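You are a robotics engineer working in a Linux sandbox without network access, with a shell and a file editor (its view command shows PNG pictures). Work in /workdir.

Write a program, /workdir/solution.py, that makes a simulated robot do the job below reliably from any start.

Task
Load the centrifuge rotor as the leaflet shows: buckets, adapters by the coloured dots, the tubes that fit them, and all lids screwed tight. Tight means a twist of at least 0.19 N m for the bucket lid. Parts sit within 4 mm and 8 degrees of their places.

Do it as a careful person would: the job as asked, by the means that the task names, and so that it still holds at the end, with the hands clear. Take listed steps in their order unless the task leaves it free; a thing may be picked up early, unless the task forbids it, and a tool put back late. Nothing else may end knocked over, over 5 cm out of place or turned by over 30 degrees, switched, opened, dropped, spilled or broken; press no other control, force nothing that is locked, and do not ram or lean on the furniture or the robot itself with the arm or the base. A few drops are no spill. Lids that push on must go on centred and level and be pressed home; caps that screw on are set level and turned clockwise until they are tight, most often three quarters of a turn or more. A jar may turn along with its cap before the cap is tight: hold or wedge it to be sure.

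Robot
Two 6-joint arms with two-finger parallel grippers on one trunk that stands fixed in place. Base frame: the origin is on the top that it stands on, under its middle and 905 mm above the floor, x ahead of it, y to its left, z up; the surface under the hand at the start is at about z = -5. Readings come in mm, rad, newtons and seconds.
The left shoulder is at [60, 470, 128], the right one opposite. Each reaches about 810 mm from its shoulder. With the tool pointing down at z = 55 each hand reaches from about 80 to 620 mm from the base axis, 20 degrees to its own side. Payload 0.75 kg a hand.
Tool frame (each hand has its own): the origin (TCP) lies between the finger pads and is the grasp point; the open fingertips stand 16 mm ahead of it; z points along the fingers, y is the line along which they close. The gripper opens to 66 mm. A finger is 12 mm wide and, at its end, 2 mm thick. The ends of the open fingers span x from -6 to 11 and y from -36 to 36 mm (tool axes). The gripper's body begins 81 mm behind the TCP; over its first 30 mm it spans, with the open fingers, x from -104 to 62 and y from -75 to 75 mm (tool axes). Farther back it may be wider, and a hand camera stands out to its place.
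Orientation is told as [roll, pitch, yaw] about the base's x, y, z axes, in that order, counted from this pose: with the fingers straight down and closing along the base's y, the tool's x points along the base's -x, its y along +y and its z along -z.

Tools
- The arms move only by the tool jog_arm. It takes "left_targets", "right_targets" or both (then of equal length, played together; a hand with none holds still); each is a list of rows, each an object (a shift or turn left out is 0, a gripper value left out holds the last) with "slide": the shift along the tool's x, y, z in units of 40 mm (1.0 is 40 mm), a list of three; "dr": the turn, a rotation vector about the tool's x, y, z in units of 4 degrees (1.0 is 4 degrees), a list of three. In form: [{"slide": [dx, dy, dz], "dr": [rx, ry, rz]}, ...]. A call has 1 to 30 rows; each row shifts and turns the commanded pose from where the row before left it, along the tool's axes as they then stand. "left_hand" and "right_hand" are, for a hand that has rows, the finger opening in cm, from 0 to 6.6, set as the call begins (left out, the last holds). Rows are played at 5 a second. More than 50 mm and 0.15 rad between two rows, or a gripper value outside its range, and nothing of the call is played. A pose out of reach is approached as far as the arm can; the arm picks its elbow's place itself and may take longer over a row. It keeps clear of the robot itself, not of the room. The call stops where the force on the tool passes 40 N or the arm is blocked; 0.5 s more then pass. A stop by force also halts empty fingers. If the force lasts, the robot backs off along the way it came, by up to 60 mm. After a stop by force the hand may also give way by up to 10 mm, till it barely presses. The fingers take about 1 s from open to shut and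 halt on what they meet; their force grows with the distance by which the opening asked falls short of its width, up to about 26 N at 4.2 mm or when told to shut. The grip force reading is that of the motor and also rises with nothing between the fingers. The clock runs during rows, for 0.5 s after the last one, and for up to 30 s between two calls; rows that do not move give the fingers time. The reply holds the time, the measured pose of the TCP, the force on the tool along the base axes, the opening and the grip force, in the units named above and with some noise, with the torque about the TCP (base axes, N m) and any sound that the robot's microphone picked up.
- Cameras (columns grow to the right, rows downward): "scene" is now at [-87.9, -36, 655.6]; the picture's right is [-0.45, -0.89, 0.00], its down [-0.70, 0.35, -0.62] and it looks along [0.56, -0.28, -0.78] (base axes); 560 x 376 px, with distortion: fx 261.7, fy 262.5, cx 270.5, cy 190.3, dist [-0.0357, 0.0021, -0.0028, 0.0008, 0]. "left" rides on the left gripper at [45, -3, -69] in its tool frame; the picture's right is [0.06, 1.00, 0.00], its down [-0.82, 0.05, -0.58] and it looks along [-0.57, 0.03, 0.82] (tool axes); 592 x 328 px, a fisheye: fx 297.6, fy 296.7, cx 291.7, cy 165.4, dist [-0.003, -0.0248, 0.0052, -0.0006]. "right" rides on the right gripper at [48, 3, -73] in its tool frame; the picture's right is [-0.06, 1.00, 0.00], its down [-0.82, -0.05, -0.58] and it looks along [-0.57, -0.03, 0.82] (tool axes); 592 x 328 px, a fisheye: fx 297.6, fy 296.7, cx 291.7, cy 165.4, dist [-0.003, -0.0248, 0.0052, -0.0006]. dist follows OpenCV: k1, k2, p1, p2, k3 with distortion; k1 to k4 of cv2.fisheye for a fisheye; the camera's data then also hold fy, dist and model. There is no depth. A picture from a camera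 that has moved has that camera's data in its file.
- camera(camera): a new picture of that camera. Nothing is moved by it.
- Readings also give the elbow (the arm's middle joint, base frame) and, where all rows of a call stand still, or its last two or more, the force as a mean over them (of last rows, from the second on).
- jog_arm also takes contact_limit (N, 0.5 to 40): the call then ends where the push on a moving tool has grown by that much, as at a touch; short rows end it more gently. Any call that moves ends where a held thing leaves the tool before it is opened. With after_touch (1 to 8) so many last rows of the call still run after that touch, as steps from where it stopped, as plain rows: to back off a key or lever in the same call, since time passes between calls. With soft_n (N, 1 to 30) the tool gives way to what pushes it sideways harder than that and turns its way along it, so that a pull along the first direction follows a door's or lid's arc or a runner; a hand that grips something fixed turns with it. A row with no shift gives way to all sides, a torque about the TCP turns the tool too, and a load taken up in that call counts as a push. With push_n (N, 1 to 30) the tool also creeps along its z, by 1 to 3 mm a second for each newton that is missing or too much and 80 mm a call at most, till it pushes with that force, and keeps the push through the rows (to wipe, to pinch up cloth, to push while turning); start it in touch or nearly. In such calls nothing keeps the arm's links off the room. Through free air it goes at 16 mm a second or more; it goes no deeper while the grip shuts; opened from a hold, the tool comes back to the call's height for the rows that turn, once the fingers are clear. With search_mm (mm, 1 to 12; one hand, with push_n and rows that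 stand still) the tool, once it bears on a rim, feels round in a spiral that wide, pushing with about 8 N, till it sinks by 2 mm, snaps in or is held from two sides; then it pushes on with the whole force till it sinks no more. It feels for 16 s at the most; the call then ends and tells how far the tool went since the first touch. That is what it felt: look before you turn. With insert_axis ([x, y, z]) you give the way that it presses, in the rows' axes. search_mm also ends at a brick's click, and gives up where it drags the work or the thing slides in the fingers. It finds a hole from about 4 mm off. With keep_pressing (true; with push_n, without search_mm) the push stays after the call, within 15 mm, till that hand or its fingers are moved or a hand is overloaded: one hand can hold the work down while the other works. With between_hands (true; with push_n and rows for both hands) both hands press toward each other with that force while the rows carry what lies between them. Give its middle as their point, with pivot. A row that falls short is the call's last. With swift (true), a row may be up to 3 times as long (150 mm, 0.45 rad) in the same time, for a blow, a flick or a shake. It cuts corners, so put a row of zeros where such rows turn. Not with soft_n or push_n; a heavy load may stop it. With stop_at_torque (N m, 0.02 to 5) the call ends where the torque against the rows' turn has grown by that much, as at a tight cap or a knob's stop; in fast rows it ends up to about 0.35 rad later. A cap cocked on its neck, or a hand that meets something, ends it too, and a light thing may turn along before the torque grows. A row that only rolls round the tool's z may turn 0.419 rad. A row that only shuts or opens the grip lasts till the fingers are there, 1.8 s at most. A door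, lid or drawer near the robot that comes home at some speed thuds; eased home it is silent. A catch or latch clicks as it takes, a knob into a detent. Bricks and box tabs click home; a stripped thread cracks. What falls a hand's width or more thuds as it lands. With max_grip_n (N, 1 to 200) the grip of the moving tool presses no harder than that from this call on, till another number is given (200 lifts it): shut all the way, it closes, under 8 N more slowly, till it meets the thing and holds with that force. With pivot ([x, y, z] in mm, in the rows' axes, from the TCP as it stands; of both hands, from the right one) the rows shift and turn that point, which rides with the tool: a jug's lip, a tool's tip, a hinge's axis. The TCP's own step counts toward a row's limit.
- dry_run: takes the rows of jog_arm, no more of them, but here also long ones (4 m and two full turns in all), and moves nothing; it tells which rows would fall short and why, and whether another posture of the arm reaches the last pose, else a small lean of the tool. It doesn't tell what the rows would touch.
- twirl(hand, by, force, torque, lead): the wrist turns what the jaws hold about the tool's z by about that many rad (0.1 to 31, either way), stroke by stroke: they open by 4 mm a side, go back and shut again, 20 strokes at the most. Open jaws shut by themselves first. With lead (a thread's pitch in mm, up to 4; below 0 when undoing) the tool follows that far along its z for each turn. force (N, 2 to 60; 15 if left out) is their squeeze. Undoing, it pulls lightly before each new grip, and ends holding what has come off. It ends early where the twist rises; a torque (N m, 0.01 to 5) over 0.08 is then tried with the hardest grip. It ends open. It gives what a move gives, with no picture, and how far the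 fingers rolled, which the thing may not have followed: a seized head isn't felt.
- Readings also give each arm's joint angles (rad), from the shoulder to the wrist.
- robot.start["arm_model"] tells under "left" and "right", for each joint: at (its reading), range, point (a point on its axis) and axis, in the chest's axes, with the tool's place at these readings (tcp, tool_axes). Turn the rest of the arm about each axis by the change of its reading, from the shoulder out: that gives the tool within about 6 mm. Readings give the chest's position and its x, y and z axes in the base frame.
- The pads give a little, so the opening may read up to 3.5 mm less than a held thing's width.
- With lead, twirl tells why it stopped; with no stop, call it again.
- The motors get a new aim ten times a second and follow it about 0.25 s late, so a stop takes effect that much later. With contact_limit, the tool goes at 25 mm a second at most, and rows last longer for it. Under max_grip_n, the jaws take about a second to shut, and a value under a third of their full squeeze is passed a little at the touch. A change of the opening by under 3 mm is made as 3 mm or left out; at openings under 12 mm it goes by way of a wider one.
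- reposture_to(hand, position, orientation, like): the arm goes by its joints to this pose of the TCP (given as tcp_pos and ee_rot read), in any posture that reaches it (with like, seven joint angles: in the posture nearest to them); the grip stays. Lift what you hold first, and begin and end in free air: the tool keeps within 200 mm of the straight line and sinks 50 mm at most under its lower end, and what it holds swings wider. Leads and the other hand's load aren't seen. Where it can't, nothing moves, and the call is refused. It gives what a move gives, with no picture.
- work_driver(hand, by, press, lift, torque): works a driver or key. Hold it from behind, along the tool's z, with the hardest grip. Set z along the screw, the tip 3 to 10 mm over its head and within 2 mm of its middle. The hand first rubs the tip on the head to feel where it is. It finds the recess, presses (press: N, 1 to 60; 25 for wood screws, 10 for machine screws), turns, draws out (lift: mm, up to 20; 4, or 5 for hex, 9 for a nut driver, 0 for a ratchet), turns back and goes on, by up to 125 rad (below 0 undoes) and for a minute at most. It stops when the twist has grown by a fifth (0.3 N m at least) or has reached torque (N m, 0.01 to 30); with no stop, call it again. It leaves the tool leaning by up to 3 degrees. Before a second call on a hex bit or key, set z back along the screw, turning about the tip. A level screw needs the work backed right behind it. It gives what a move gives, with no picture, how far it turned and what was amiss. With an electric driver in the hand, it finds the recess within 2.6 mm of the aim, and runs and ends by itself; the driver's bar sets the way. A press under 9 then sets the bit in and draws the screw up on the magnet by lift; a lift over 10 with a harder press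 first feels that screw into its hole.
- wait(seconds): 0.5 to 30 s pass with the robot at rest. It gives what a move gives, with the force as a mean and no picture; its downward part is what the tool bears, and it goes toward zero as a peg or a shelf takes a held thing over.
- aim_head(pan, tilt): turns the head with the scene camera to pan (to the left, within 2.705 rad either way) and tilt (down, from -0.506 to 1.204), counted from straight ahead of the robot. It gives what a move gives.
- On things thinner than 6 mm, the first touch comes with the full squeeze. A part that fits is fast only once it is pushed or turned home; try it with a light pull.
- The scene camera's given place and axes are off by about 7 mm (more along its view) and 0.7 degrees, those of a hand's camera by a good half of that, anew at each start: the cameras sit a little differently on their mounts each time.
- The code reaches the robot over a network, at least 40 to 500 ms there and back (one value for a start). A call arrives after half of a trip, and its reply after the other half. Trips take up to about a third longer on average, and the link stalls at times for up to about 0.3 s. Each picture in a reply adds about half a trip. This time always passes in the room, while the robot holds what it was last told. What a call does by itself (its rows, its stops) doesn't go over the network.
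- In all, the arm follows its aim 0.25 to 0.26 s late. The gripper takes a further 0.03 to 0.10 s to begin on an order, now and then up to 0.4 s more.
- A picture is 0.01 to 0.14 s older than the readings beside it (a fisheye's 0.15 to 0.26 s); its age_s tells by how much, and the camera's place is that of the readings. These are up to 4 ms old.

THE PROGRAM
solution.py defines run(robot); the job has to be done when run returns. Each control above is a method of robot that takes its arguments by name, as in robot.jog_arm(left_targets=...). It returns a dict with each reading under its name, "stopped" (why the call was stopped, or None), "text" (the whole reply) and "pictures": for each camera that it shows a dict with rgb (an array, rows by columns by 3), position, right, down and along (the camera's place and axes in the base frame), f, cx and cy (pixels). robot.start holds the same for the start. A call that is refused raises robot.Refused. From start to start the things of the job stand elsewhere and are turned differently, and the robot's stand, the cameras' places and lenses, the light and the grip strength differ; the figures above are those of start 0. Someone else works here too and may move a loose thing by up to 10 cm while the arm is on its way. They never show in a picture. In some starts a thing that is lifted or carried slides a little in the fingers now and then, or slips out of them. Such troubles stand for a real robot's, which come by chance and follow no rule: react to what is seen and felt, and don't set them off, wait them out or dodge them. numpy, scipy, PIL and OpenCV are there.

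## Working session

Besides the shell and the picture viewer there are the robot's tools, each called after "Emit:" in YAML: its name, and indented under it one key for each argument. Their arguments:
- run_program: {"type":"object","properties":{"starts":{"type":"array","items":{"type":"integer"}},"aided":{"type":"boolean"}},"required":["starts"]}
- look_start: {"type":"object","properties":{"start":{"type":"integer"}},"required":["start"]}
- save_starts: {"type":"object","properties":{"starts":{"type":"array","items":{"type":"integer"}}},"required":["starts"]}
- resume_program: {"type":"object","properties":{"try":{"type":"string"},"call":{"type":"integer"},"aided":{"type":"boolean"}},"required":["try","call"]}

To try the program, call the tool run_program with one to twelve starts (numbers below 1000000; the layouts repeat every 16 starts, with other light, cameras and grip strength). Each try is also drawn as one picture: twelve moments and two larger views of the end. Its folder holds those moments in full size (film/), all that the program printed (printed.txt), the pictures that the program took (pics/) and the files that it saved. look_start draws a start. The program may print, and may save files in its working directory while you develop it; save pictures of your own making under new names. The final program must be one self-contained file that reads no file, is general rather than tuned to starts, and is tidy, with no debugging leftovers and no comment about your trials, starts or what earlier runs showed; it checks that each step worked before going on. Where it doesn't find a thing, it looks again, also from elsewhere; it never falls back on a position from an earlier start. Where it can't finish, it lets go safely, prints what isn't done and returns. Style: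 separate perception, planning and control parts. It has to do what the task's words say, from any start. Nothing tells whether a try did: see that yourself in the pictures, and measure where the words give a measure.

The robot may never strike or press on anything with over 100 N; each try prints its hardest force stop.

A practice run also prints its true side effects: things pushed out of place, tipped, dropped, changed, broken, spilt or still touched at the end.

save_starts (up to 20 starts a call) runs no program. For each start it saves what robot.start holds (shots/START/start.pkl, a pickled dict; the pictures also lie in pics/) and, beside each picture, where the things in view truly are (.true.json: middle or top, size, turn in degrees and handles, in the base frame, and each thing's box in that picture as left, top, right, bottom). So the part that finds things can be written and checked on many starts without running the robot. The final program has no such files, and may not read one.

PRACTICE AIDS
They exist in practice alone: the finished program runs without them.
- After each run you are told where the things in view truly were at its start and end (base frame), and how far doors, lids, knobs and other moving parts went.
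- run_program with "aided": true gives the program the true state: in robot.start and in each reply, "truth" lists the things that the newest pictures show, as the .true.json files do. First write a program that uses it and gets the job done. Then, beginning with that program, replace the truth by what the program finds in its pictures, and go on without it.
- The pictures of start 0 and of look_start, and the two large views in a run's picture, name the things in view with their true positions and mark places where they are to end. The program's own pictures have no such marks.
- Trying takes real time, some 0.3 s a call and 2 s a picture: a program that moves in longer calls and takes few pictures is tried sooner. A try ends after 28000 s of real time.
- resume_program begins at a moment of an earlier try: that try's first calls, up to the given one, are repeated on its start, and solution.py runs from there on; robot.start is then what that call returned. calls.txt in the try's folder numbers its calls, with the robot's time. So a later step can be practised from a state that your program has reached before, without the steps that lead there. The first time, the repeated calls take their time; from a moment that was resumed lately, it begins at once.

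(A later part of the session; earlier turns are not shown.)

```bash
cd /workdir && cat src/c_perception.py
```

```text
# ======================================================================================
# Perception
# ======================================================================================


class Lens:
    """Maps points in a camera's frame to pixels."""

    def __init__(self, picture):
        self.focal = np.array([picture["f"], picture.get("fy", picture["f"])])
        self.centre = np.array([picture["cx"], picture["cy"]])
        self.terms = np.r_[picture.get("dist", ()), np.zeros(5)]
        self.fisheye = picture.get("model") == "fisheye"

    def project(self, points):
        k = self.terms
        if self.fisheye:
            radius = np.hypot(points[..., 0], points[..., 1]) + 1e-9
            angle = np.arctan2(radius, points[..., 2])
            a2 = np.minimum(angle ** 2, 2.2)
            bent = angle * (1 + a2 * (k[0] + a2 * (k[1] + a2 * (k[2] + a2 * k[3]))))
            flat = points[..., :2] * (bent / radius)[..., None]
        else:
            depth = np.maximum(points[..., 2], 1)
            x, y = points[..., 0] / depth, points[..., 1] / depth
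            r2 = np.minimum(x * x + y * y, 4)
            gain = 1 + r2 * (k[0] + r2 * (k[1] + r2 * k[4]))
            flat = np.stack([x * gain + 2 * k[2] * x * y + k[3] * (r2 + 2 * x * x),
                             y * gain + 2 * k[3] * x * y + k[2] * (r2 + 2 * y * y)], -1)
        return flat * self.focal + self.centre


def sample(image, pixels):
    """The image's values at pixels given in an array of any shape."""
    shape = pixels.shape[:-1]
    table = pixels.reshape(-1, shape[-1], 2).astype(np.float32)
    values = cv2.remap(image, table, None, cv2.INTER_LINEAR, borderMode=cv2.BORDER_REPLICATE)
    return values.reshape(shape + image.shape[2:])


def ramp(value, low, high):
    return np.clip((value - low) / (high - low), 0, 1)


def step_strength(step, cue):
    """How strongly colour steps agree with their edges' cues."""
    return np.where(cue == ANY, norm(step), cue * step.sum(-1) / np.sqrt(3))


@dataclass
class Outline:
    """Visible edge samples: points in the camera's frame, their pixels and inward normals."""
    points: np.ndarray
    pixels: np.ndarray
    normals: np.ndarray
    cues: np.ndarray


class View:
    """One picture, white-balanced, with the rig and the reading that it was taken at."""

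    def __init__(self, picture, rig, reading, opening=None):
        self.lens, self.rig, self.reading = Lens(picture), rig, reading
        image = cv2.GaussianBlur(np.asarray(picture["rgb"], np.float32), (0, 0), 0.7)
        some = image[::4, ::4].reshape(-1, 3)
        white = np.median(some[some.sum(1) >= np.percentile(some.sum(1), 60)], 0)
        self.image = image * (140 / (white + 1))
        self.grain = np.percentile(norm(self.image[::4, 2::4] - self.image[::4, :-2:4]), 40) / 2
        rows, columns = np.indices(image.shape[:2])
        self.usable = np.zeros(image.shape[:2], np.uint8)
        self.usable[4:-4, 4:-4] = 1
        if self.lens.fisheye:
            radius = np.hypot(columns - self.lens.centre[0], rows - self.lens.centre[1])
            self.usable[radius > image.shape[1] / 2] = 0
        if opening is not None:
            self._blank_fingers(opening)

    def _blank_fingers(self, opening):
        outline = np.vstack(np.linspace(FINGER_OUTLINE, np.roll(FINGER_OUTLINE, -1, 0), 8, axis=1))
        for side in (1, -1):
            finger = apply(inverse(self.rig.mount()), (outline + [0, opening / 2, 0]) * [1, side, 1])
            polygon = [np.round(self.lens.project(finger)).astype(np.int32)]
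            cv2.fillPoly(self.usable, polygon, 0)
            cv2.polylines(self.usable, polygon, True, 0, 7)

    def likeness(self, colour):
        """How much each pixel looks like the named colour, from 0 to 1."""
        red, green, blue = np.log(self.image + 8).transpose(2, 0, 1)
        grey = self.image.mean(2)
        if colour == "yellow":
            return ramp(green - blue, 0.15, 0.7) * ramp(red - green, 0.5, 0.35)
        if colour == "orange":
            return ramp(red - green, 0.25, 0.55)
        if colour == "blue":
            return ramp(blue - red, 0.3, 0.8) * ramp(grey, 5, 15)
        plain = ramp(np.abs(blue - red), 0.7, 0.45)
        if colour == "dark":
            return ramp(grey, 100, 45) * np.maximum(plain, ramp(grey, 25, 15))
        return ramp(self.image[..., 2] - self.image[..., 0], -6, 9) * ramp(grey, 55, 75) * plain

    def outline(self, kind, seen_at, others=(), edges=None):
        """The visible edges of a part; others are (kind, pose) pairs, all in the camera's frame."""
        eye = inverse(seen_at)[:3, 3]
        edges = edges_of(kind, eye) if edges is None else edges
        edges = moved_edges(seen_at, edges[~hidden_by(kind, edges[:, :3], eye, -0.3)])
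        if len(edges):
            edges = edges[sample(self.usable, self.lens.project(edges[:, :3])) > 0]
        for other, pose in others if len(edges) else ():
            back = inverse(pose)
            edges = edges[~hidden_by(other, apply(back, edges[:, :3]), back[:3, 3], 1.0)]
        points = edges[:, :3]
        pixels = self.lens.project(points)
        normals = unit((self.lens.project(points + 0.1 * edges[:, 3:6]) - pixels)[:, ::-1] * [-1, 1])
        inward = self.lens.project(points + 0.1 * edges[:, 6:9]) - pixels
        normals *= np.where((inward * normals).sum(1) < 0, -1, 1)[:, None]
        return Outline(points, pixels, normals, edges[:, 9])

    def contrast(self, pixels, normals, cues, blur):
        """How well the picture bears out edges at these pixels, from 0 to 1 for each."""
        image = np.sqrt(cv2.GaussianBlur(self.image, (0, 0), blur))
        step = sample(image, pixels + 1.5 * blur * normals) - sample(image, pixels - 1.5 * blur * normals)
        strength = np.maximum(step_strength(step, cues), 0)
        return strength / (strength + 1.5) * sample(self.usable, pixels)

    def align(self, outlines, origin, covariance):
        """The likely rigid motion about the origin that best lays the outlines on the picture."""
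        points, normals, cues = (np.concatenate([getattr(o, name) for o in outlines])
                                 for name in ("points", "normals", "cues"))
        some = slice(None, None, len(points) // 160 + 1)
        values, vectors = np.linalg.eigh(covariance)
        root = vectors * np.sqrt(np.maximum(values, 0))
        random = np.random.default_rng(0)
        best = np.zeros((1, 6))
        for count, spread, blur in ((1500, 1.2, 3.0), (600, 0.35, 2.0), (400, 0.15, 1.3), (300, 0.07, 1.0)):
            draws = best[random.integers(len(best), size=count)] + spread * random.normal(size=(count, 6))
            draws = np.vstack([best, np.zeros(6), draws])
            steps = draws @ root.T
            turns = Rotation.from_rotvec(steps[:, 3:]).as_matrix().transpose(0, 2, 1)
            moved = (points[some] - origin) @ turns + (origin + steps[:, None, :3])
            score = self.contrast(self.lens.project(moved), normals[some], cues[some], blur).mean(1)
            best = draws[np.argsort(0.002 * (draws ** 2).sum(1) - score)[:8]]
        return nudged(shift(*origin), root @ best[0]) @ shift(*-origin)

    def nearest_edges(self, outline, reach):
        """For each sample, the distance along its normal to an edge, and that edge's weight."""
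        steps = np.arange(-reach - 1, reach + 1.01, 0.5)
        line = outline.pixels[:, None] + outline.normals[:, None] * steps[:, None]
        along = (outline.normals[:, ::-1] * [-1, 1])[:, None]
        profile = sum(sample(self.image, line + along * a) for a in (-1.5, -0.5, 0.5, 1.5)) / 4
        strength = step_strength((profile[:, 3:] - profile[:, :-3]) / 1.5, outline.cues[:, None])
        places = (steps[4:-1] + steps[1:-4]) / 2
        before, here, after = strength[:, :-2], strength[:, 1:-1], strength[:, 2:]
        peaks = np.where((here >= before) & (here > after), here * np.exp(-(places / reach) ** 2), 0)
        best = np.arange(len(peaks)), peaks.argmax(1)
        bend = np.minimum(before[best] - 2 * here[best] + after[best], -1e-9)
        distance = places[best[1]] + 0.25 * np.clip((before[best] - after[best]) / bend, -1, 1)
        floor = 0.7 + 1.2 * self.grain
        return distance, ramp(here[best], floor, floor + 4) * (peaks[best] > 0)

    def evidence(self, outline, seen_at, reach):
        """What the edges say about a part's pose: information, pull and the share that matches."""
        distance, weight = self.nearest_edges(outline, reach)
        slope = np.stack([((self.lens.project(outline.points + 0.01 * axis) - outline.pixels)
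                           * outline.normals).sum(1) / 0.01 for axis in np.eye(3)], 1)
        rows = np.hstack([slope, np.cross(outline.points - seen_at[:3, 3], slope)])
        weighted = rows * (weight / (1 + (3.5 * distance / reach) ** 2) / 0.7 ** 2)[:, None]
        information, pull = rows.T @ weighted, weighted.T @ distance
        middle = outline.points.mean(0)
        blur = block_diag(np.eye(3) * (0.1 + 0.001 * norm(middle)) ** 2
                          + np.outer(middle, middle) * 0.007 ** 2, np.eye(3) * 0.004 ** 2)
        to_origin = step_map(np.eye(3), seen_at[:3, 3] - middle)
        soften = np.linalg.inv(np.eye(6) + information @ to_origin @ blur @ to_origin.T)
        return soften @ information, soften @ pull, np.mean(weight * (np.abs(distance) < 1.3))

    def fit(self, kind, seen_at, covariance, others):
        """Fit one part to the edges near it; gives its pose and the share of its edges that match."""
        start, match = seen_at, 0.0
        for reach in (6, 4, 2.5, 2):
            outline = self.outline(kind, seen_at, others)
            if len(outline.cues) < 20:
                return seen_at, 0.0
            information, pull, match = self.evidence(outline, seen_at, reach)
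            pull = pull + information @ offset(seen_at, start)
            seen_at = nudged(start, np.linalg.solve(np.eye(6) + covariance @ information, covariance @ pull))
        return seen_at, match

    def silhouette_scores(self, kind, camera, feet, axes):
        """How well the part's colour fills its silhouette, for many places and axes at once."""
        bottom, top, radius = SHAPES[kind].barrels[0]
        bottom = bottom if kind.endswith("tube") else 0
        middles = feet + axes * (bottom + top) / 2
        to_eye = camera[:3, 3] - middles
        axes = axes * np.where((to_eye * axes).sum(1) < 0, -1, 1)[:, None]
        across = unit(np.cross(axes, to_eye))
        frames = np.stack([np.cross(across, axes), across, axes], 1)
        arc, wall = np.linspace(-1.3, 1.3, 7), np.linspace(-0.8, 0.8, 4)
        angle = np.r_[arc, arc + np.pi, np.full(4, 1.5), np.full(4, -1.5)]
        pattern = np.stack([np.cos(angle), np.sin(angle), np.r_[-np.ones(7), np.ones(7), wall, wall]], 1)
        band = np.maximum(1.3 * norm(to_eye) / self.lens.focal[0], 3.5)[:, None, None]
        likeness = self.likeness(SHAPES[kind].colour)

        def look(sizes):
            pixels = self.lens.project(apply(inverse(camera), middles[:, None] + (pattern * sizes) @ frames))
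            return sample(likeness, pixels), sample(self.usable, pixels)

        size = np.array([radius, radius, (top - bottom) / 2])
        (inner, _), (outer, usable), (core, _) = look(size - band), look(size + band), look(size / 2)
        return ((inner - outer) * usable).mean(1) * np.sqrt(core.mean(1))

    def pin_turn(self, seen_at, others):
        """The turn of a bucket about its axis that puts its pins where the picture shows them."""
        turns, scores = np.radians(np.arange(-90, 90, 3)), []
        for turn in turns:
            pose = seen_at @ spin(turn)
            pins = self.outline("bucket", pose, others, pin_edges(inverse(pose)[:3, 3]))
            distance, weight = self.nearest_edges(pins, 2.5) if len(pins.cues) else (0, 0)
            scores.append(np.sum(weight * np.exp(-np.square(distance) / 2) - 0.25))
        return turns[np.argmax(scores)]


class HeadRig:
    """The scene camera; its values are how far it truly sits from its given place."""
    DOUBT = np.array([7, 7, 12, 0.012, 0.012, 0.012])
    DRIFT = np.array([0.5, 0.5, 0.5, 0.001, 0.001, 0.001])

    def __init__(self):
        self.values = np.zeros(6)
        self.slots = None

    def camera(self, reading, change=0.0):
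        return reading @ nudged(np.eye(4), self.values + change)


class HandRig:
    """An arm with its camera; its values are the errors of joints, base, camera mount and tool."""
    DOUBT = np.repeat([0.012, 0.045, 6, 0.006, 3.5, 0.005, 0.5, 0.002], 3)
    DRIFT = np.repeat([1e-4, 2e-4, 0.05, 1e-4, 0.02, 2e-5, 0, 0], 3)
    SAG = slice(18, 24)

    def __init__(self, shoulder, given_mount):
        self.shoulder, self.given_mount = shoulder, given_mount
        self.values = np.zeros(24)
        self.slots = None

    def mount(self, change=0.0):
        return nudged(self.given_mount, (self.values + change)[12:18])

    def tool(self, joints, change=0.0):
        values = self.values + change
        base = nudged(shift(*self.shoulder), values[6:12])
        return nudged(base @ forward(joints + values[:6]), values[self.SAG])

    def camera(self, joints, change=0.0):
        return self.tool(joints, change) @ self.mount(change)

    def joints(self, tool):
        """The joint readings at which the tool truly has this pose."""
        base = nudged(shift(*self.shoulder), self.values[6:12])
        return backward(inverse(base) @ nudged(tool, -self.values[self.SAG])) - self.values[:6]

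    def reaches(self, tool, spare=0.0):
        joints = self.joints(tool)
        return bool(np.all(joints > JOINT_MIN + spare) and np.all(joints < JOINT_MAX - spare / 3))


class Thing:
    """A part on the bench, in the hand or in the rotor."""

    def __init__(self, kind, pose, slots):
        self.kind, self.shape, self.pose, self.slots = kind, SHAPES[kind], pose, slots
        self.held = False
        self.seated = False
        self.lost = False

    @property
    def top(self):
        return apply(self.pose, UP * self.shape.height)

    @property
    def middle(self):
        return apply(self.pose, UP * self.shape.height / 2)


class World:
    """Estimates the poses of the things and the errors of the rigs together (a Kalman filter)."""
    MATCH = 0.3

    def __init__(self, rigs):
        self.covariance = np.zeros((0, 0))
        self.things = []
        for rig in rigs:
            rig.slots = self._allot(rig.DOUBT)

    def _allot(self, doubt):
        first = len(self.covariance)
        self.covariance = block_diag(self.covariance, np.diag(np.square(doubt)))
        return np.arange(first, first + len(doubt))

    def _forget(self, slots, covariance):
        self.covariance[slots] = self.covariance[:, slots] = 0
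        self.covariance[np.ix_(slots, slots)] = covariance

    def of_kind(self, kind):
        return [thing for thing in self.things if thing.kind == kind]

    def add(self, kind, pose):
        thing = Thing(kind, pose, self._allot(np.ones(6)))
        self.things.append(thing)
        return thing

    def loosen(self, thing, doubt, frame=None):
        """Trust the thing's pose only to within the doubt, given along and about the frame's axes."""
        frame = shift(*thing.pose[:3, 3]) if frame is None else frame
        spread = step_map(frame[:3, :3], apply(inverse(frame), thing.pose[:3, 3])) * doubt
        self._forget(thing.slots, spread @ spread.T)

    def widen(self, thing, doubt):
        self.covariance[thing.slots, thing.slots] += np.square(doubt)

    def loosen_standing(self, thing, distance):
        lean = 0.015 if thing.kind.endswith("tube") else 0.001
        self.loosen(thing, [distance, distance, 0.3, lean, lean, 0.08])

    def _in_camera(self, view, change):
        """The things' poses in the camera's frame if the estimate were changed so."""
        back = inverse(view.rig.camera(view.reading, change[view.rig.slots]))
        riding = inverse(view.rig.camera(view.reading))
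        return {thing: (riding if thing.held else back) @ nudged(thing.pose, change[thing.slots])
                for thing in self.things}

    @staticmethod
    def _camera_slope(view, change):
        camera = view.rig.camera(view.reading, change)
        return camera, np.stack([offset(view.rig.camera(view.reading, change + 1e-5 * axis), camera) / 1e-5
                                 for axis in np.eye(len(change))], 1)

    @staticmethod
    def _in_front(thing, seen_at):
        """The other things that may hide some of this one."""
        def cone(body):
            middle = apply(seen_at[body], UP * body.shape.height / 2)
            size = np.hypot(body.shape.radius + 10, body.shape.height / 2)
            return unit(middle), np.arcsin(min(size / norm(middle), 1))

        axis, width = cone(thing)
        cones = {other: cone(other) for other in seen_at if other is not thing}
        return [(other.kind, seen_at[other]) for other, (towards, wide) in cones.items()
                if towards @ axis > np.cos(width + wide)]

    def _outlines(self, view, seen_at, things):
        outlines = {thing: view.outline(thing.kind, seen_at[thing], self._in_front(thing, seen_at))
                    for thing in things}
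        return {thing: outline for thing, outline in outlines.items() if len(outline.cues) >= 20}

    def _first_guess(self, view, sought):
        """Lay the outlines roughly on the picture where the estimate is too unsure to follow edges."""
        rig = view.rig
        seen_at = self._in_camera(view, np.zeros(len(self.covariance)))
        camera, slope = self._camera_slope(view, 0 * rig.values)
        into_camera = step_map(camera[:3, :3].T, np.zeros(3))
        slope = into_camera @ slope
        doubt = slope @ self.covariance[np.ix_(rig.slots, rig.slots)] @ slope.T
        if np.trace(doubt[3:, 3:]) > 0.012 ** 2 or np.trace(doubt[:3, :3]) > 3.0 ** 2:
            outlines = self._outlines(view, seen_at, [t for t in self.things if not t.held])
            if outlines:
                motion = view.align(outlines.values(), np.zeros(3), doubt)
                seen_at = {thing: pose if thing.held else motion @ pose for thing, pose in seen_at.items()}
        for thing, outline in self._outlines(view, seen_at, sought).items():
            doubt = into_camera @ self.covariance[np.ix_(thing.slots, thing.slots)] @ into_camera.T
            seen_at[thing] = view.align([outline], seen_at[thing][:3, 3], doubt) @ seen_at[thing]
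        return seen_at

    def _weigh(self, view, evidence, seen_at, change):
        """One Gauss-Newton step on the estimate's change; also gives the covariance after it."""
        rig, size = view.rig, len(change)
        camera, slope = self._camera_slope(view, change[rig.slots])
        expected = self._in_camera(view, change)
        information, pull = np.zeros((size, size)), np.zeros(size)
        for thing, (weight, towards, _) in evidence.items():
            by_rig = -step_map(camera[:3, :3].T, camera[:3, :3] @ expected[thing][:3, 3]) @ slope
            rows = np.hstack([by_rig * (not thing.held), step_map(camera[:3, :3].T, np.zeros(3))])
            slots = np.r_[rig.slots, thing.slots]
            miss = offset(expected[thing], seen_at[thing]) - rows @ change[slots]
            information[np.ix_(slots, slots)] += rows.T @ weight @ rows
            pull[slots] += rows.T @ (towards - weight @ miss)
        after = np.linalg.solve(np.eye(size) + self.covariance @ information, self.covariance)
        return after @ pull, (after + after.T) / 2

    def observe(self, view, sought=()):
        """Correct the estimate by one picture; tells how well each thing in view matches it."""
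        rig = view.rig
        self.covariance[rig.slots, rig.slots] += rig.DRIFT ** 2
        if isinstance(rig, HandRig):
            before = rig.tool(view.reading)
            rig.values[rig.SAG] = 0
            self._forget(rig.slots[rig.SAG], np.diag(rig.DOUBT[rig.SAG] ** 2))
            for thing in self.things:
                if thing.held:
                    thing.pose = rig.tool(view.reading) @ inverse(before) @ thing.pose
        seen_at = self._first_guess(view, sought)
        change, matches, things = np.zeros(len(self.covariance)), {}, self.things
        for reach, least in ((6, 0), (4, 0), (2.5, self.MATCH - 0.05), (2, self.MATCH)):
            evidence = {thing: view.evidence(outline, seen_at[thing], reach)
                        for thing, outline in self._outlines(view, seen_at, things).items()}
            matches.update({thing: found[2] for thing, found in evidence.items()})
            things = [thing for thing in evidence if matches[thing] >= least]
            for _ in range(2):
                change, after = self._weigh(view, {t: evidence[t] for t in things}, seen_at, change)
            seen_at = self._in_camera(view, change)
        if max(matches.values(), default=0) > self.MATCH + 0.1:
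            self.covariance = after
            rig.values += change[rig.slots]
            for thing in self.things:
                thing.pose = rig.camera(view.reading) @ seen_at[thing]
        return matches

    def aim_pins(self, view, bucket):
        seen_at = self._in_camera(view, np.zeros(len(self.covariance)))
        bucket.pose = bucket.pose @ spin(view.pin_turn(seen_at[bucket], self._in_front(bucket, seen_at)))

    def search(self, view, kind, spots, ignore=()):
        """Poses of standing parts of this kind at spots that no known thing takes up, best first."""
        shape, camera = SHAPES[kind], view.rig.camera(view.reading)
        known = [thing for thing in self.things if thing not in ignore]
        for other in known:
            spots = spots[norm(spots - other.middle[:2]) > other.shape.radius + shape.radius - 6]
        others = [(other.kind, inverse(camera) @ other.pose) for other in known]
        feet = np.c_[spots, np.full(len(spots), RACK_FLOOR if kind.endswith("tube") else 0)]
        scores = view.silhouette_scores(kind, camera, feet, np.tile(UP, (len(feet), 1)))
        freedom = step_map(camera[:3, :3].T, np.zeros(3)) * [5, 5, 2, 0.01, 0.01, 0.05]
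        found = []
        for _ in range(10):
            best = scores.argmax()
            if scores[best] < 0.08:
                break
            pose, colour = shift(*feet[best]), scores[best]
            if kind == "rotor":
                pose, colour = self._read_dots(view, camera, pose)
            seen_at, match = view.fit(kind, inverse(camera) @ pose, freedom @ freedom.T, others)
            if match > 0.6 and colour > (0.08 if kind == "lid" else 0.25):
                found.append((match + colour / 2, camera @ seen_at))
            scores[norm(feet - feet[best]) < 1.2 * shape.radius + 5] = 0
        poses = []
        for _, pose in sorted(found, key=lambda entry: -entry[0]):
            pose = make_pose(rot_z(bearing(pose[:, 0])), (*pose[:2, 3], feet[0, 2]))
            if all(norm(pose[:2, 3] - other[:2, 3]) > 1.8 * shape.radius for other in poses):
                poses.append(pose)
        return poses

    @staticmethod
    def _read_dots(view, camera, pose):
        """The rotor's pose with the blue dots on its x axis, and how clearly the dots show."""
        tries = grid(np.arange(-10, 11, 2), np.arange(-10, 11, 2), np.radians(np.arange(-90, 90, 3)))
        dot = ring_edges(0, DOT_RADIUS * 0.6, ANY, 6)[:, :3]
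        scores = 0
        for quarter, colour in enumerate(("blue", "yellow") * 2):
            angle = tries[:, 2] + quarter * np.pi / 2
            centres = np.c_[tries[:, 0] + DOT_PLACE * np.cos(angle), tries[:, 1] + DOT_PLACE * np.sin(angle),
                            np.full(len(tries), HUB_TOP)]
            pixels = view.lens.project(apply(inverse(camera) @ pose, centres[:, None] + dot))
            scores = scores + sample(view.likeness(colour), pixels).mean(1) / 4
        x, y, yaw = tries[np.argmax(scores)]
        return pose @ shift(x, y) @ spin(yaw), np.max(scores)
```

```bash
cd /workdir && cat src/d_planning.py src/e_control.py
```

```text
# ======================================================================================
# Planning
# ======================================================================================


@dataclass(frozen=True)
class Handling:
    """How a kind of part is gripped and put into the rotor."""
    depth: float        # of the finger pads below its top
    width: float        # of the grip that holds it
    opening: float      # of the fingers round it
    seat: float         # of its foot above the foot of what carries it
    mouth: float        # above its seat, where it begins to enter


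HANDLING = {
    "bucket": Handling(9, 51.5, 66, 12, 56),
    "blue adapter": Handling(5, 42.5, 62, 4, 74),
    "yellow adapter": Handling(5, 42.5, 62, 4, 74),
    "wide tube": Handling(5, 32.7, 54, 6, 84),
    "slim tube": Handling(5, 20.7, 44, 6, 84),
    "lid": Handling(11, 55.5, 66, 73.5, 4.5),
}
LOADS = (("bucket", "blue adapter", "wide tube", "lid"), ("bucket", "yellow adapter", "slim tube", "lid"))
TILTS = np.radians([0, 5, 10, 15, 20, 25, 30, 35, 40, 45, -10, -20, -30, -40, -45])
HEADINGS = np.radians(np.arange(0, 360, 15))
HOVER = 55.0
SPARE = 0.15


class Slot:
    """One of the rotor's four places, with the parts that it is to get and those that it has."""

    def __init__(self, rotor, quarter):
        self.rotor, self.quarter = rotor, quarter
        self.kinds = LOADS[quarter % 2]
        self.parts = []
        self.tight = False

    @property
    def frame(self):
        return self.rotor.pose @ spin(self.quarter * np.pi / 2) @ shift(SLOT_PLACE)

    def seat(self, kind):
        level = self.kinds.index(kind)
        below = self.frame if level == 0 else self.parts[level == 2].pose
        return below @ shift(z=HANDLING[kind].seat)


@dataclass
class Move:
    """Carry a part into a slot or, to take it up afresh, to a free spot on the tray."""
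    cost: float
    side: str
    part: Thing
    tilt: float
    take: float         # the hand's heading about the part's axis where it is taken
    put: float          # and about the axis of its place
    slot: Slot = None
    spot: np.ndarray = None

    @property
    def place(self):
        return self.slot.seat(self.part.kind) if self.slot else self.spot


def grasp(kind, heading, tilt, deeper=0.0):
    """The tool's pose in the frame of the part that it grips."""
    height = SHAPES[kind].height - HANDLING[kind].depth - deeper
    pads = shift(0 if kind == "lid" else -2, 0, -9)
    return make_pose(rot_z(heading) @ rot_y(-tilt) @ DOWN, UP * height) @ pads


def hand_points(opening):
    """Points on the outside of the hand, in the tool's frame."""
    fingers = [grid(xs, (opening / 2 + out) * np.array([-1, 1]), [z]) for xs, out, z in
               (((-3, 9), 2, 16), ((-9, 13), 10, -2), ((-16, 20), 22, -20), ((-24, 24), 45, -35))]
    return np.vstack(fingers + [grid((25, 65), (-20, 20), [-58]),
                                grid(np.linspace(-104, 62, 5), np.linspace(-75, 75, 5), [-81]),
                                grid((-110, 62), (-75, 75), [-140])])


def part_points(part):
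    """Points on the outside of a part, in its frame."""
    rings = [(z, radius) for bottom, top, radius in part.shape.barrels for z in (bottom, top)]
    rings += [(PIN_HEIGHT - PIN_RADIUS, PIN_END)] * (part.kind == "bucket")
    return np.vstack([ring_edges(z, radius, ANY, 10)[:, :3] for z, radius in rings])


def stance_of(rig, tool):
    """The wrist's position, the hand's swing from the arm's own direction, its pitch and its lean."""
    wrist = apply(tool, -UP * HAND_LENGTH)
    heading, pitch, lean = Rotation.from_matrix(tool[:3, :3] @ DOWN).as_euler("ZYX")
    return np.r_[wrist, wrap(heading - bearing(wrist - rig.shoulder)), pitch, lean]


def tool_at(rig, stance):
    heading = stance[3] + bearing(stance[:3] - rig.shoulder)
    rotation = rot_z(heading) @ rot_y(stance[4]) @ rot_x(stance[5]) @ DOWN
    return make_pose(rotation, stance[:3]) @ shift(z=HAND_LENGTH)


def between(rig, start, goal, step):
    """Evenly spaced tool poses that lead from the start to the goal."""
    a, b = stance_of(rig, start), stance_of(rig, goal)
    count = int(max(norm(goal[:3, 3] - start[:3, 3]) / step, norm(b[3:] - a[3:]) / 0.12)) + 1
    return [tool_at(rig, stance) for stance in np.linspace(a, b, count + 1)[1:]]


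class Planner:
    """Chooses arms, grasps and routes from what the world's estimate holds."""

    def __init__(self, world, rigs):
        self.world, self.rigs = world, rigs
        self.fixtures = [(0, 0, 60, 900)] + [(*rig.shoulder[:2], 85, 170) for rig in rigs.values()]
        self.tray = None
        self.spots = np.zeros((0, 2))

    def map_tray(self):
        """Take the tray's direction, its free area and the rack from where the parts stand."""
        places = np.array([thing.middle[:2] for thing in self.world.things], np.float32)
        across = np.linalg.svd(places - places.mean(0))[2][1]
        self.tray = shift(*self.world.of_kind("rotor")[0].middle[:2]) @ spin(bearing(across * np.sign(across[0])))
        hull = cv2.convexHull(places)
        spots = grid(*(np.arange(low, high, 15.0) for low, high in zip(places.min(0), places.max(0))))
        self.spots = np.array([spot for spot in spots if cv2.pointPolygonTest(hull, spot.tolist(), True) > -8])
        self.fixtures += [(*thing.middle[:2], 42, RACK_TOP) for thing in self.world.things
                          if thing.kind.endswith("tube")]

    def obstacles(self, ignore=()):
        """Upright cylinders (x, y, radius, top) that cover all that stands about."""
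        discs = list(self.fixtures)
        for thing in self.world.things:
            if thing in ignore:
                continue
            radius = max(barrel[2] for barrel in thing.shape.barrels)
            for x, y, z in np.linspace(thing.pose[:3, 3], thing.top, 4 if slant(thing.pose) > 0.2 else 2):
                discs.append((x, y, radius, z + radius * np.sin(slant(thing.pose))))
            if thing.kind == "bucket":
                discs.append((*thing.middle[:2], PIN_END, thing.middle[2] + 11))
            if thing.kind == "rotor":
                discs.append((*thing.middle[:2], np.hypot(FORK_END, FORK_OUTER), HUB_TOP))
        return np.array(discs)

    def sink(self, tool, points, discs, margin):
        """How far the tool must rise to lift the points, given in its frame, over all near them."""
        points = apply(tool, points)
        near = norm(points[:, None, :2] - discs[:, :2]) < discs[:, 2] + margin
        heights = (near * discs[:, 3]).max(1)
        if self.tray is not None:
            ahead, left, _ = apply(inverse(self.tray), points).T
            # A shelf runs along the tray's far side, and the leaflet stands at its left end.
            heights = np.maximum(heights, np.where(ahead > 215, 900, np.where(left > 480, 240, 0)))
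        return np.max(heights - points[:, 2])

    def route(self, side, start, goal, points, ignore=()):
        """Tool poses that carry the points over all in between, or None if out of reach."""
        rig, discs = self.rigs[side], self.obstacles(ignore)
        line = [start] + between(rig, start, goal, 22)
        own = np.array([tool[2, 3] for tool in line])
        need = own + [max(self.sink(tool, points, discs, 12) + 14, 0) for tool in line]
        need = np.maximum(need, np.maximum(np.r_[need[1:], 0], np.r_[0, need[:-1]]))
        arch = np.minimum(np.maximum.accumulate(need), np.maximum.accumulate(need[::-1])[::-1])
        raised = [shift(z=lift) @ tool for lift, tool in zip(arch - own, line)]
        if not all(rig.reaches(tool, -0.03) for tool in raised):
            return None
        return between(rig, start, raised[0], 18) + raised[1:] + between(rig, raised[-1], goal, 12)

    def resting_pose(self, side, outward, height):
        """The hand drawn in, with the arm turned outward by this angle."""
        rig = self.rigs[side]
        wrist = rig.shoulder + rot_z(outward * np.sign(rig.shoulder[1])) @ [240, 0, 0]
        return tool_at(rig, np.r_[wrist[:2], height + HAND_LENGTH, 0, 0, 0])

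    def viewpoint(self, side, targets, swing, tilt=0.0, lean=0.0):
        """A free tool pose, held so, whose camera looks at the first of the targets that allows one."""
        rig, discs = self.rigs[side], self.obstacles()
        for target in targets:
            heading = bearing(target - rig.shoulder) + swing
            for distance in (120, 160, 200):
                tool = (make_pose(rot_z(heading) @ rot_y(-tilt) @ rot_x(lean) @ DOWN, target)
                        @ shift(0.3 * distance, 0, -distance))
                if rig.reaches(tool, 0.35) and self.sink(tool, hand_points(FULL_OPENING), discs, 30) < -35:
                    return tool
        return None

    def _heading_costs(self, side, kind, place, tilt, lift, discs, liked_swing=0.0):
        """For each heading, the cost of gripping a part at this place; infinite where it can't be."""
        rig, costs = self.rigs[side], np.full(len(HEADINGS), np.inf)
        points = hand_points(HANDLING[kind].opening)
        if norm(place[:2, 3] - rig.shoulder[:2]) < 800:
            for index, heading in enumerate(HEADINGS):
                tool = place @ grasp(kind, heading, tilt)
                poses = (shift(z=lift) @ tool, tool, tool @ shift(z=-HOVER))
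                if (tool[2, 2] < -0.6 and abs(tool[2, 1]) < 0.2 and all(rig.reaches(p, SPARE) for p in poses)
                        and self.sink(tool, points, discs, 4) < -2):
                    costs[index] = (0.02 * abs(stance_of(rig, tool)[3] - liked_swing)
                                    + 0.2 * (self.sink(tool, points, discs, 15) > -2))
        return costs

    def _direct(self, side, part, start, slot=None, spot=None):
        """The cheapest way for one arm to carry the part from the start pose, or None."""
        kind = part.kind
        place = slot.seat(kind) if slot else spot
        around_start = self.obstacles([part])
        around_place = self.obstacles([part] + (slot.parts if slot else []))
        tops = [thing.top[2] for thing in self.world.things if thing.seated]
        lift = max(tops + [HUB_TOP]) + 18 - place[2, 3] if slot else 60
        screwed = kind == "lid" and slot is not None
        for tilt in TILTS:
            take = self._heading_costs(side, kind, start, tilt, 60, around_start)
            if np.isinf(take).all():
                continue
            put = self._heading_costs(side, kind, place, tilt, lift, around_place, 1.5 * screwed)
            costs = take[:, None] + put
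            if kind == "bucket":
                costs += 0.3 * np.abs(np.cos(2 * HEADINGS))[:, None]    # the camera sees a pin best aslant
                if slot:
                    costs[np.abs(np.sin(HEADINGS[:, None] - HEADINGS)) > 0.01] = np.inf
            for i, j in zip(*np.unravel_index(np.argsort(costs, None)[:3], costs.shape)):
                if np.isinf(costs[i, j]):
                    break
                held = grasp(kind, HEADINGS[i], tilt)
                points = np.vstack([hand_points(HANDLING[kind].width), apply(inverse(held), part_points(part))])
                above = shift(z=lift) @ place @ grasp(kind, HEADINGS[j], tilt)
                route = self.route(side, start @ held, above, points, [part])
                if route and all(self.rigs[side].reaches(tool, SPARE / 2) for tool in route):
                    awkward = (tilt / (0.25 if screwed else 0.6)) ** 2
                    return Move(costs[i, j] + awkward, side, part, tilt, HEADINGS[i], HEADINGS[j], slot, spot)
        return None

    def _relays(self, part, slot):
        """First legs of ways that set the part down on the tray nearer to the slot."""
        discs = self.obstacles([part])
        room = (norm(self.spots[:, None] - discs[:, :2]) - discs[:, 2]).min(1)
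        spots = self.spots[room > part.shape.radius + 18]
        reach = {side: np.maximum(norm(spots - rig.shoulder[:2]), 450) for side, rig in self.rigs.items()}
        for first in self.rigs if len(spots) else ():
            for second in self.rigs:
                best = np.argmin(np.maximum(reach[first], reach[second] + 30) + 0.05 * norm(spots - part.middle[:2]))
                spot = shift(*spots[best])
                last = self._direct(second, part, spot, slot)
                move = last and self._direct(first, part, part.pose, spot=spot)
                if move:
                    move.cost += last.cost + 0.8
                    yield move

    def best_move(self, slot, side_costs):
        """The best next move toward the slot's next part, or None."""
        kind = slot.kinds[len(slot.parts)]
        parts = [part for part in self.world.of_kind(kind) if not part.seated]
        moves = [move for part in parts for side in self.rigs
                 if (move := self._direct(side, part, part.pose, slot))]
        if not kind.endswith("tube") and all(move.cost > 0.8 for move in moves):
            moves += [move for part in parts for move in self._relays(part, slot)]
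        return min(moves, key=lambda move: move.cost + side_costs[move.side], default=None)

    def turning_room(self, side, lid, tool, held):
        """How far the tool, which has the pose held in the lid's frame, can turn the lid clockwise."""
        rig, discs = self.rigs[side], self.obstacles([lid])
        roll = rig.joints(tool)[5]
        for angle in np.arange(0.1, 6.3, 0.1):
            turned = tool @ inverse(held) @ spin(-angle) @ held
            before, roll = roll, rig.joints(turned)[5]
            if roll < before or not rig.reaches(turned) or self.sink(turned, hand_points(FULL_OPENING), discs, 3) > 0:
                break
        return angle - 0.1

    def stroke(self, side, lid):
        """The grasp from which the seated lid can be turned farthest, or None."""
        rig, discs = self.rigs[side], self.obstacles([lid])
        for deeper, tilt in ((0, 0), (14, 0), (14, 0.06), (10, 0.12), (5, 0.2), (0, 0.3)):
            grasps = [grasp("lid", heading, tilt, deeper) for heading in HEADINGS]
            grasps = [held for held in grasps if rig.reaches(lid.pose @ held, 0.04)
                      and self.sink(lid.pose @ held, hand_points(FULL_OPENING), discs, 3) < 0]
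            rooms = [self.turning_room(side, lid, lid.pose @ held, held) for held in grasps]
            if max(rooms, default=0) > 1.2:
                return grasps[np.argmax(rooms)]
        return None


# ======================================================================================
# Control
# ======================================================================================


class Setback(Exception):
    """A step did not work out; it may be tried again."""


class Unfinished(Exception):
    """The job cannot be carried on."""


def given_pose(picture):
    u, _, v = np.linalg.svd(np.array([picture["right"], picture["down"], picture["along"]]).T)
    return make_pose(u @ v, picture["position"])


class Link:
    """Calls the robot and keeps its newest readings."""

    def __init__(self, robot):
        self.robot = robot
        self.readings = dict(robot.start)

    def call(self, name, **arguments):
        try:
            reply = getattr(self.robot, name)(**arguments)
        except self.robot.Refused as refusal:
            raise Setback(f"{name} was refused: {refusal}") from refusal
        self.readings.update(reply)
        return reply

    def picture(self, camera):
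        return self.call("camera", camera=camera)["pictures"][camera]


def joint_give(joints):
    """How far the joints sag from their command, and how far friction holds them back from it."""
    load = (norm(apply(forward(joints), -UP * HAND_LENGTH / 2)[:2]) - 120) / 300
    return (np.array([0, 20 * load, 7, 0, 0, 0]) * 1e-3,
            np.array([2.8, 9 + 10 * load, 7.5, 3.2, 4.3, 3.4]) * 1e-3)


def command_for(joints, drag):
    """The command that holds the joints here; drag tells which way it pulls each, from -1 to 1."""
    sag, band = joint_give(joints)
    return joints - sag + drag * band


def rows_between(start, end):
    """Rows that take the commanded joint angles from the start to the end."""
    step = offset(inverse(forward(start)) @ forward(end), np.eye(4))
    if norm(step[:3]) > 45 or norm(step[3:]) > 0.145:
        return rows_between(start, (start + end) / 2) + rows_between((start + end) / 2, end)
    return [{"slide": (step[:3] / 40).tolist(), "dr": (np.degrees(step[3:]) / 4).tolist()}]


class Arm:
    """Moves one arm through true tool poses, leading each joint by its sag and friction."""
    LEAST_STEP = np.array([1.0, 2.0, 1.2, 1.5, 1.2, 2.5]) * 1e-3

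    def __init__(self, link, side):
        self.link, self.side = link, side
        mount = inverse(self._read_tool()) @ given_pose(link.picture(side))
        self.rig = HandRig(SHOULDERS[side], mount)
        self.drag = np.zeros(6)
        self.load = None
        self.calibrated = False

    def reading(self, name):
        return np.array(self.link.readings[f"{self.side}_{name}"], float)

    def _read_tool(self):
        rotation = Rotation.from_euler("xyz", self.reading("ee_rot")).as_matrix() @ DOWN
        return make_pose(rotation, self.reading("tcp_pos"))

    @property
    def joints(self):
        return backward(shift(*-self.rig.shoulder) @ self._read_tool())

    @property
    def tool(self):
        return self.rig.tool(self.joints)

    @property
    def opening(self):
        return float(self.reading("grip_width"))

    def view(self):
        return View(self.link.picture(self.side), self.rig, self.joints, self.opening)

    def _jog(self, rows, **options):
        """Play the rows; tells why the robot stopped early, if it did."""
        for first in range(0, len(rows), 30):
            before = self.tool
            reply = self.link.call("jog_arm", **{f"{self.side}_targets": rows[first:first + 30]}, **options)
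            if self.load:
                self.load.pose = self.tool @ inverse(before) @ self.load.pose
            if reply["stopped"]:
                return reply["stopped"]
        return None

    def attempt(self, poses, touching=False, **options):
        """Follow the poses; tells why the robot stopped early, if it did."""
        start = aim = self.joints
        path = np.array([self.rig.joints(pose) for pose in poses])
        commands, drag = [command_for(start, self.drag)], np.clip(self.drag, -0.5, 0.5)
        for index, joints in enumerate(path):
            ahead = path[index:] - aim
            far = np.abs(ahead) > self.LEAST_STEP
            drag = np.where(far.any(0), np.sign(ahead[far.argmax(0), range(6)]), drag)
            aim = np.where((np.abs(drag) == 1) & ((joints - aim) * drag > 0), joints, aim)
            commands.append(command_for(aim, drag))
        rows = [row for pair in zip(commands, commands[1:]) for row in rows_between(*pair)]
        stopped = self._jog(rows + [{}, {}], **options)
        sag, band = joint_give(self.joints)
        self.drag = ((self.joints if stopped else commands[-1]) - self.joints + sag) / band
        if not (touching or stopped):
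            moved = np.abs(self.joints - start) > 2 * self.LEAST_STEP
            self.drag = np.clip(np.where(moved, (self.drag + drag) / 2, self.drag), -1.1, 1.1)
        return stopped

    def follow(self, poses, **options):
        stopped = self.attempt(poses, **options)
        if stopped:
            raise Setback(f"the {self.side} arm stopped: {stopped}")

    def straight(self, goal, step=5.0, **options):
        """Go straight to the goal; gives the step by which the tool misses it."""
        if not self.rig.reaches(goal, -0.1):
            raise Setback(f"the {self.side} arm does not reach that far")
        self.follow(between(self.rig, self.tool, goal, step), **options)
        return offset(self.tool, goal)

    def settle(self, goal, sideways, upward):
        """Go to the goal and correct the rest till it is within these bounds; tells whether it is."""
        for _ in range(4):
            miss = self.straight(goal)
            if norm(miss[:2]) < sideways and abs(miss[2]) < upward:
                return True
            if norm(miss[:3]) > 9:
                break
        return False

    def grip(self, opening):
        self._jog([{}], **{f"{self.side}_hand": opening / 10})

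    def hold(self, part):
        self.load, part.held = part, True

    def release(self, opening):
        if self.load:
            self.load.held, self.load = False, None
        self.grip(opening)
```

```bash
cd /workdir && cat src/f_job.py && cat mk.py
```

```text
# ======================================================================================
# The job
# ======================================================================================

CALIBRATION_STANCES = ((0, 0, 0), (0.5, 0.4, 0.2), (1.5, -0.2, -0.2), (2.5, 0.1, 0.1), (1.2, 0.25, 0.3),
                       (0, -0.35, 0), (-1.2, 0.25, -0.3), (-2.5, 0.1, -0.1), (-1.5, -0.2, 0.2), (-0.4, 0.5, -0.2))
THREAD_PITCH = 3.0
TIGHT_TORQUE = 0.33


class Loader:
    """Does the steps of the leaflet in their order and checks each."""

    def __init__(self, robot):
        self.link = Link(robot)
        self.arms = {side: Arm(self.link, side) for side in SHOULDERS}
        self.head = HeadRig()
        rigs = {side: arm.rig for side, arm in self.arms.items()}
        self.world = World([self.head, *rigs.values()])
        self.planner = Planner(self.world, rigs)
        self.active = None
        self.slots = []

    # ---- getting about

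    def travel(self, arm, goal, **options):
        points = hand_points(arm.opening if arm.load else FULL_OPENING)
        if arm.load:
            points = np.vstack([points, apply(inverse(arm.tool) @ arm.load.pose, part_points(arm.load))])
        route = self.planner.route(arm.side, arm.tool, goal, points, [arm.load])
        if not route:
            via = self.planner.resting_pose(arm.side, -0.6, 270)
            legs = [self.planner.route(arm.side, *ends, points, [arm.load]) for ends in ((arm.tool, via), (via, goal))]
            if not all(legs):
                raise Setback(f"there is no free way for the {arm.side} arm")
            route = legs[0] + legs[1]
        arm.follow(route, **options)

    def park(self, arm):
        self.travel(arm, self.planner.resting_pose(arm.side, -0.3, 295))
        self.travel(arm, self.planner.resting_pose(arm.side, 0.7, 295))

    def activate(self, side):
        """Make this the arm that works, with the other out of its way."""
        arm = self.arms.get(side)
        if self.active and self.active is not arm:
            self.park(self.active)
        self.active = arm
        return arm

    # ---- looking

    def head_view(self, pan, tilt):
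        self.link.call("aim_head", pan=float(pan), tilt=float(tilt))
        picture = self.link.picture("scene")
        return View(picture, self.head, given_pose(picture))

    def survey(self):
        """Find the rotor and all parts with the scene camera."""
        pan, _ = self.link.readings["head pan, tilt"]
        for turn, tilt in ((0, 1.0), (-0.35, 0.9), (0.35, 0.9), (0, 0.75)):
            view = self.head_view(pan + turn, tilt)
            for kind, count in WANTED.items():
                rotors, missing = self.world.of_kind("rotor"), count - len(self.world.of_kind(kind))
                if kind == "rotor":
                    spots = grid(np.arange(150, 520, 8), np.arange(-520, 520, 8))
                elif rotors:
                    spots = rotors[0].middle[:2] + grid(np.arange(-220, 220, 4), np.arange(-460, 460, 4))
                else:
                    break
                for pose in self.world.search(view, kind, spots)[:missing] if missing else ():
                    self.world.loosen_standing(self.world.add(kind, pose), 20)
            self.world.observe(view)
            if len(self.world.things) == sum(WANTED.values()):
                break
        else:
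            missing = [kind for kind, count in WANTED.items() if len(self.world.of_kind(kind)) < count]
            raise Unfinished("not found: " + ", ".join(missing))
        for bucket in self.world.of_kind("bucket"):
            self.world.aim_pins(view, bucket)
        for thing in self.world.things[1:]:
            self.world.widen(thing, [4, 4, 0, 0, 0, 0.15])
        self.planner.map_tray()
        self.slots = [Slot(self.world.things[0], quarter) for quarter in range(4)]

    def calibrate(self, arm):
        """Look at the things from many sides to learn where the arm and its camera truly are."""
        rotor, *parts = self.world.things
        parts.sort(key=lambda part: (part.kind == "lid", abs(norm(part.middle - arm.rig.shoulder) - 380)))
        targets = [rotor.middle + UP * 50] + [part.middle for part in parts]
        good = 0
        self.travel(arm, self.planner.resting_pose(arm.side, -0.3, 295))
        for stance in CALIBRATION_STANCES:
            tool = self.planner.viewpoint(arm.side, targets, *stance)
            if tool is not None:
                self.travel(arm, tool)
                good += max(self.world.observe(arm.view()).values(), default=0) > 0.7
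        if good < 5:
            raise Setback(f"the {arm.side} camera does not see the things where they should be")
        arm.calibrated = True

    def locate(self, arm, part, doubt):
        """Look closely at a part that is about to be taken."""
        view, before = arm.view(), part.pose
        self.world.loosen_standing(part, doubt)
        match = self.world.observe(view, [part]).get(part, 0)
        if part.kind == "bucket" and match > 0.4:
            self.world.aim_pins(view, part)
            self.world.loosen_standing(part, 1)
            match = self.world.observe(view).get(part, 0)
        if match < 0.5:
            part.pose, part.lost = before, True
            raise Setback(f"the {part.kind} is not where it was")

    def inspect_load(self, arm):
        """See how the part sits in the fingers."""
        part = arm.load
        if abs(arm.opening - HANDLING[part.kind].width) > 5:
            raise Setback(f"the {part.kind} is not in the fingers")
        self.world.loosen(part, [1.2, 0.5, 2, 0.015, 0.05, 0.03], arm.tool @ shift(2, 0, 12))
        if self.world.observe(arm.view(), [part]).get(part, 0) < World.MATCH:
            raise Setback(f"the {part.kind} is not seen in the fingers")

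    def inspect_slot(self, arm, slot):
        """See how the parts in a slot sit; tells how well the uppermost matches the picture."""
        for part in slot.parts:
            pins = make_pose(slot.frame[:3, :3], apply(slot.parts[0].pose, UP * PIN_HEIGHT))
            sideways = 0.004 if part.kind == "bucket" else 0.015
            self.world.loosen(part, [0.8, 1, 0.5, sideways, 0.02, 0.01], pins)
        return self.world.observe(arm.view(), slot.parts[-1:]).get(slot.parts[-1], 0)

    # ---- handling

    def take(self, arm, move):
        part, handling = move.part, HANDLING[move.part.kind]
        held = grasp(part.kind, move.take, move.tilt)
        planned = part.pose
        self.travel(arm, part.pose @ held @ shift(z=-HOVER), **{f"{arm.side}_hand": handling.opening / 10})
        self.locate(arm, part, 7)
        moved = offset(part.pose, planned)
        if norm(moved[:3]) > 20 or abs(moved[5]) > 0.35:
            return False
        arm.straight(part.pose @ held @ shift(z=-handling.depth - 17), 7)
        self.locate(arm, part, 2)
        if not arm.settle(part.pose @ held, 1.8, 1.8):
            raise Setback(f"the fingers do not get round the {part.kind}")
        arm.grip(0)
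        if abs(arm.opening - handling.width) > 4:
            arm.release(handling.opening)
            raise Setback(f"the fingers missed the {part.kind}")
        arm.hold(part)
        arm.straight(shift(z=50 if part.kind.endswith("tube") else 25) @ arm.tool, 7)
        self.inspect_load(arm)
        return True

    def tool_for(self, arm, move, height):
        """The tool's pose that has its load at this height above the move's place."""
        held = inverse(arm.load.pose) @ arm.tool
        heading = move.take if arm.load.kind == "bucket" else bearing(held[:, 1]) - np.pi / 2
        return move.place @ shift(z=height) @ spin(move.put - heading) @ held

    def lower(self, arm, move, height, touching=True):
        """Lower the load to this height above its place; gives the height that it got to."""
        arm.straight(self.tool_for(arm, move, height), touching=touching)
        return (inverse(move.place) @ arm.load.pose)[2, 3]

    def line_up(self, arm, move, high, low, tolerance):
        """Come down from the one height to the other till the load hangs right above its place."""
        for _ in range(4):
            self.lower(arm, move, (high + low) / 2, touching=False)
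            self.inspect_load(arm)
            self.lower(arm, move, low, touching=False)
            if norm((inverse(move.place) @ arm.load.pose)[:2, 3]) < tolerance:
                return
            tolerance *= 1.3
            arm.straight(self.tool_for(arm, move, high), 7)
        raise Setback(f"the {arm.load.kind} does not come over its place")

    def let_go(self, arm, part):
        arm.release(HANDLING[part.kind].opening)
        arm.straight(arm.tool @ shift(z=-40), 8)

    def set_down(self, arm, move):
        self.travel(arm, self.tool_for(arm, move, 25))
        self.inspect_load(arm)
        self.lower(arm, move, 8, touching=False)
        self.lower(arm, move, -1)
        move.part.pose = make_pose(rot_z(bearing(move.part.pose[:, 0])), (*move.part.middle[:2], 0))
        self.let_go(arm, move.part)
        self.locate(arm, move.part, 3)

    def insert(self, arm, move):
        part, slot, mouth = move.part, move.slot, HANDLING[move.part.kind].mouth
        self.travel(arm, self.tool_for(arm, move, mouth + 22))
        for _ in range(3):
            self.line_up(arm, move, mouth + 22, mouth + 3, 1.0)
            if all(self.lower(arm, move, height) < max(height, 0) + 2.5
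                   for height in (mouth - 5, mouth - 15, mouth / 2 - 8, 8, -1.5)):
                break
            arm.straight(self.tool_for(arm, move, mouth + 22), 7)
        else:
            raise Setback(f"the {part.kind} does not go in")
        part.pose = nudged(part.pose, np.r_[0, 0, move.place[2, 3] - part.pose[2, 3], 0, 0, 0])
        self.let_go(arm, part)
        part.seated = True
        slot.parts.append(part)
        if self.inspect_slot(arm, slot) < 0.5:
            raise Setback(f"the {part.kind} is not seen in its place")

    def put_lid(self, arm, move):
        lid, slot = move.part, move.slot
        self.travel(arm, self.tool_for(arm, move, 68))
        self.inspect_load(arm)
        self.lower(arm, move, 35, touching=False)
        self.line_up(arm, move, 28, 7, 0.7)
        self.lower(arm, move, -1)
        self.lower(arm, move, -3)
        lid.seated = True
        slot.parts.append(lid)
        self.tighten(arm, slot, grasp("lid", 0, move.tilt))

    def turn(self, arm, held, angle, step, **options):
        axis = arm.tool @ inverse(held)
        angles = np.linspace(0, angle, int(abs(angle) / step) + 2)[1:]
        poses = [axis @ shift(z=-THREAD_PITCH * a / (2 * np.pi)) @ spin(-a) @ held for a in angles]
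        return arm.attempt(poses, touching=True, **options)

    def tighten(self, arm, slot, held):
        lid = slot.parts[-1]
        for _ in range(12):
            room = self.planner.turning_room(arm.side, lid, arm.tool, held)
            while room > 0.05:
                torque = arm.reading("wrist_torque")[2]
                if torque > TIGHT_TORQUE:
                    slot.tight = True
                    break
                if torque > 0.16:
                    self.turn(arm, held, 0.06, 0.04)
                else:
                    self.turn(arm, held, min(room, 1.8), 0.07, stop_at_torque=0.2)
                room = self.planner.turning_room(arm.side, lid, arm.tool, held)
            self.let_go(arm, lid)
            self.inspect_slot(arm, slot)
            if slot.tight:
                return
            held = self.planner.stroke(arm.side, lid)
            self.travel(arm, lid.pose @ held @ shift(z=-35))
            arm.straight(lid.pose @ held @ shift(z=-20))
            arm.straight(lid.pose @ held)
            arm.grip(0)
            arm.hold(lid)
        raise Setback("the lid does not get tight")

    # ---- the order of work

    def next_move(self):
        """The next move of the leaflet's present step; the hardest slot is served first."""
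        level = min(len(slot.parts) for slot in self.slots)
        side_costs = {side: 0.12 * (arm is not self.active) + 0.2 * (not arm.calibrated)
                      for side, arm in self.arms.items()}
        moves = [self.planner.best_move(slot, side_costs) for slot in self.slots if len(slot.parts) == level]
        if not any(moves):
            raise Unfinished("no part for the next step can be brought to the rotor")
        return max(filter(None, moves), key=lambda move: move.cost)

    def find_again(self, part):
        self.activate(None)
        picture = self.link.picture("scene")
        view = View(picture, self.head, given_pose(picture))
        spots = part.middle[:2] + grid(np.arange(-160, 160, 4), np.arange(-160, 160, 4))
        poses = self.world.search(view, part.kind, spots, [part])
        if not poses:
            raise Unfinished(f"a {part.kind} is not found")
        part.pose, part.lost = poses[0], False
        self.world.loosen_standing(part, 5)
        self.world.observe(view)
        if part.kind == "bucket":
            self.world.aim_pins(view, part)

    def recover(self):
        arm = self.active
        if arm.load:
            raise Unfinished("holding")
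        arm.straight(arm.tool @ shift(z=-40), 8)

    def advance(self):
        for part in self.world.things:
            if part.lost:
                self.find_again(part)
        move = self.next_move()
        arm = self.activate(move.side)
        if not arm.calibrated:
            self.calibrate(arm)
        elif self.take(arm, move):
            if not move.slot:
                self.set_down(arm, move)
            elif move.part.kind == "lid":
                self.put_lid(arm, move)
            else:
                self.insert(arm, move)

    def prepare(self):
        for arm in self.arms.values():
            self.park(arm)
        self.survey()

    def load(self):
        setbacks = 0
        while not all(slot.tight for slot in self.slots):
            try:
                self.advance()
            except Setback:
                setbacks += 1
                if setbacks > 5:
                    raise
                self.recover()
        self.activate(None)


def run(robot):
    loader = Loader(robot)
    try:
        loader.prepare()
        loader.load()
    except (Setback, Unfinished) as trouble:
        print("Not done:", trouble)
"""mk.py final | dev [state.pkl] [extra.py]"""
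import sys,glob,base64,zlib
src=''.join(open(f).read() for f in sorted(glob.glob('/workdir/src/[a-z]_*.py')))
if sys.argv[1]=='dev':
    st=[a for a in sys.argv[2:] if a.endswith('.pkl')]
    src+='\n_STATE=%r\n'%(base64.b64encode(zlib.compress(open(st[0],'rb').read())) if st else None)+open('/workdir/dev/harness.py').read()+''.join(open(a).read() for a in sys.argv[2:] if a.endswith('.py'))
compile(src,'solution.py','exec');open('/workdir/solution.py','w').write(src);print(len(src.split('\n')),'lines')
```

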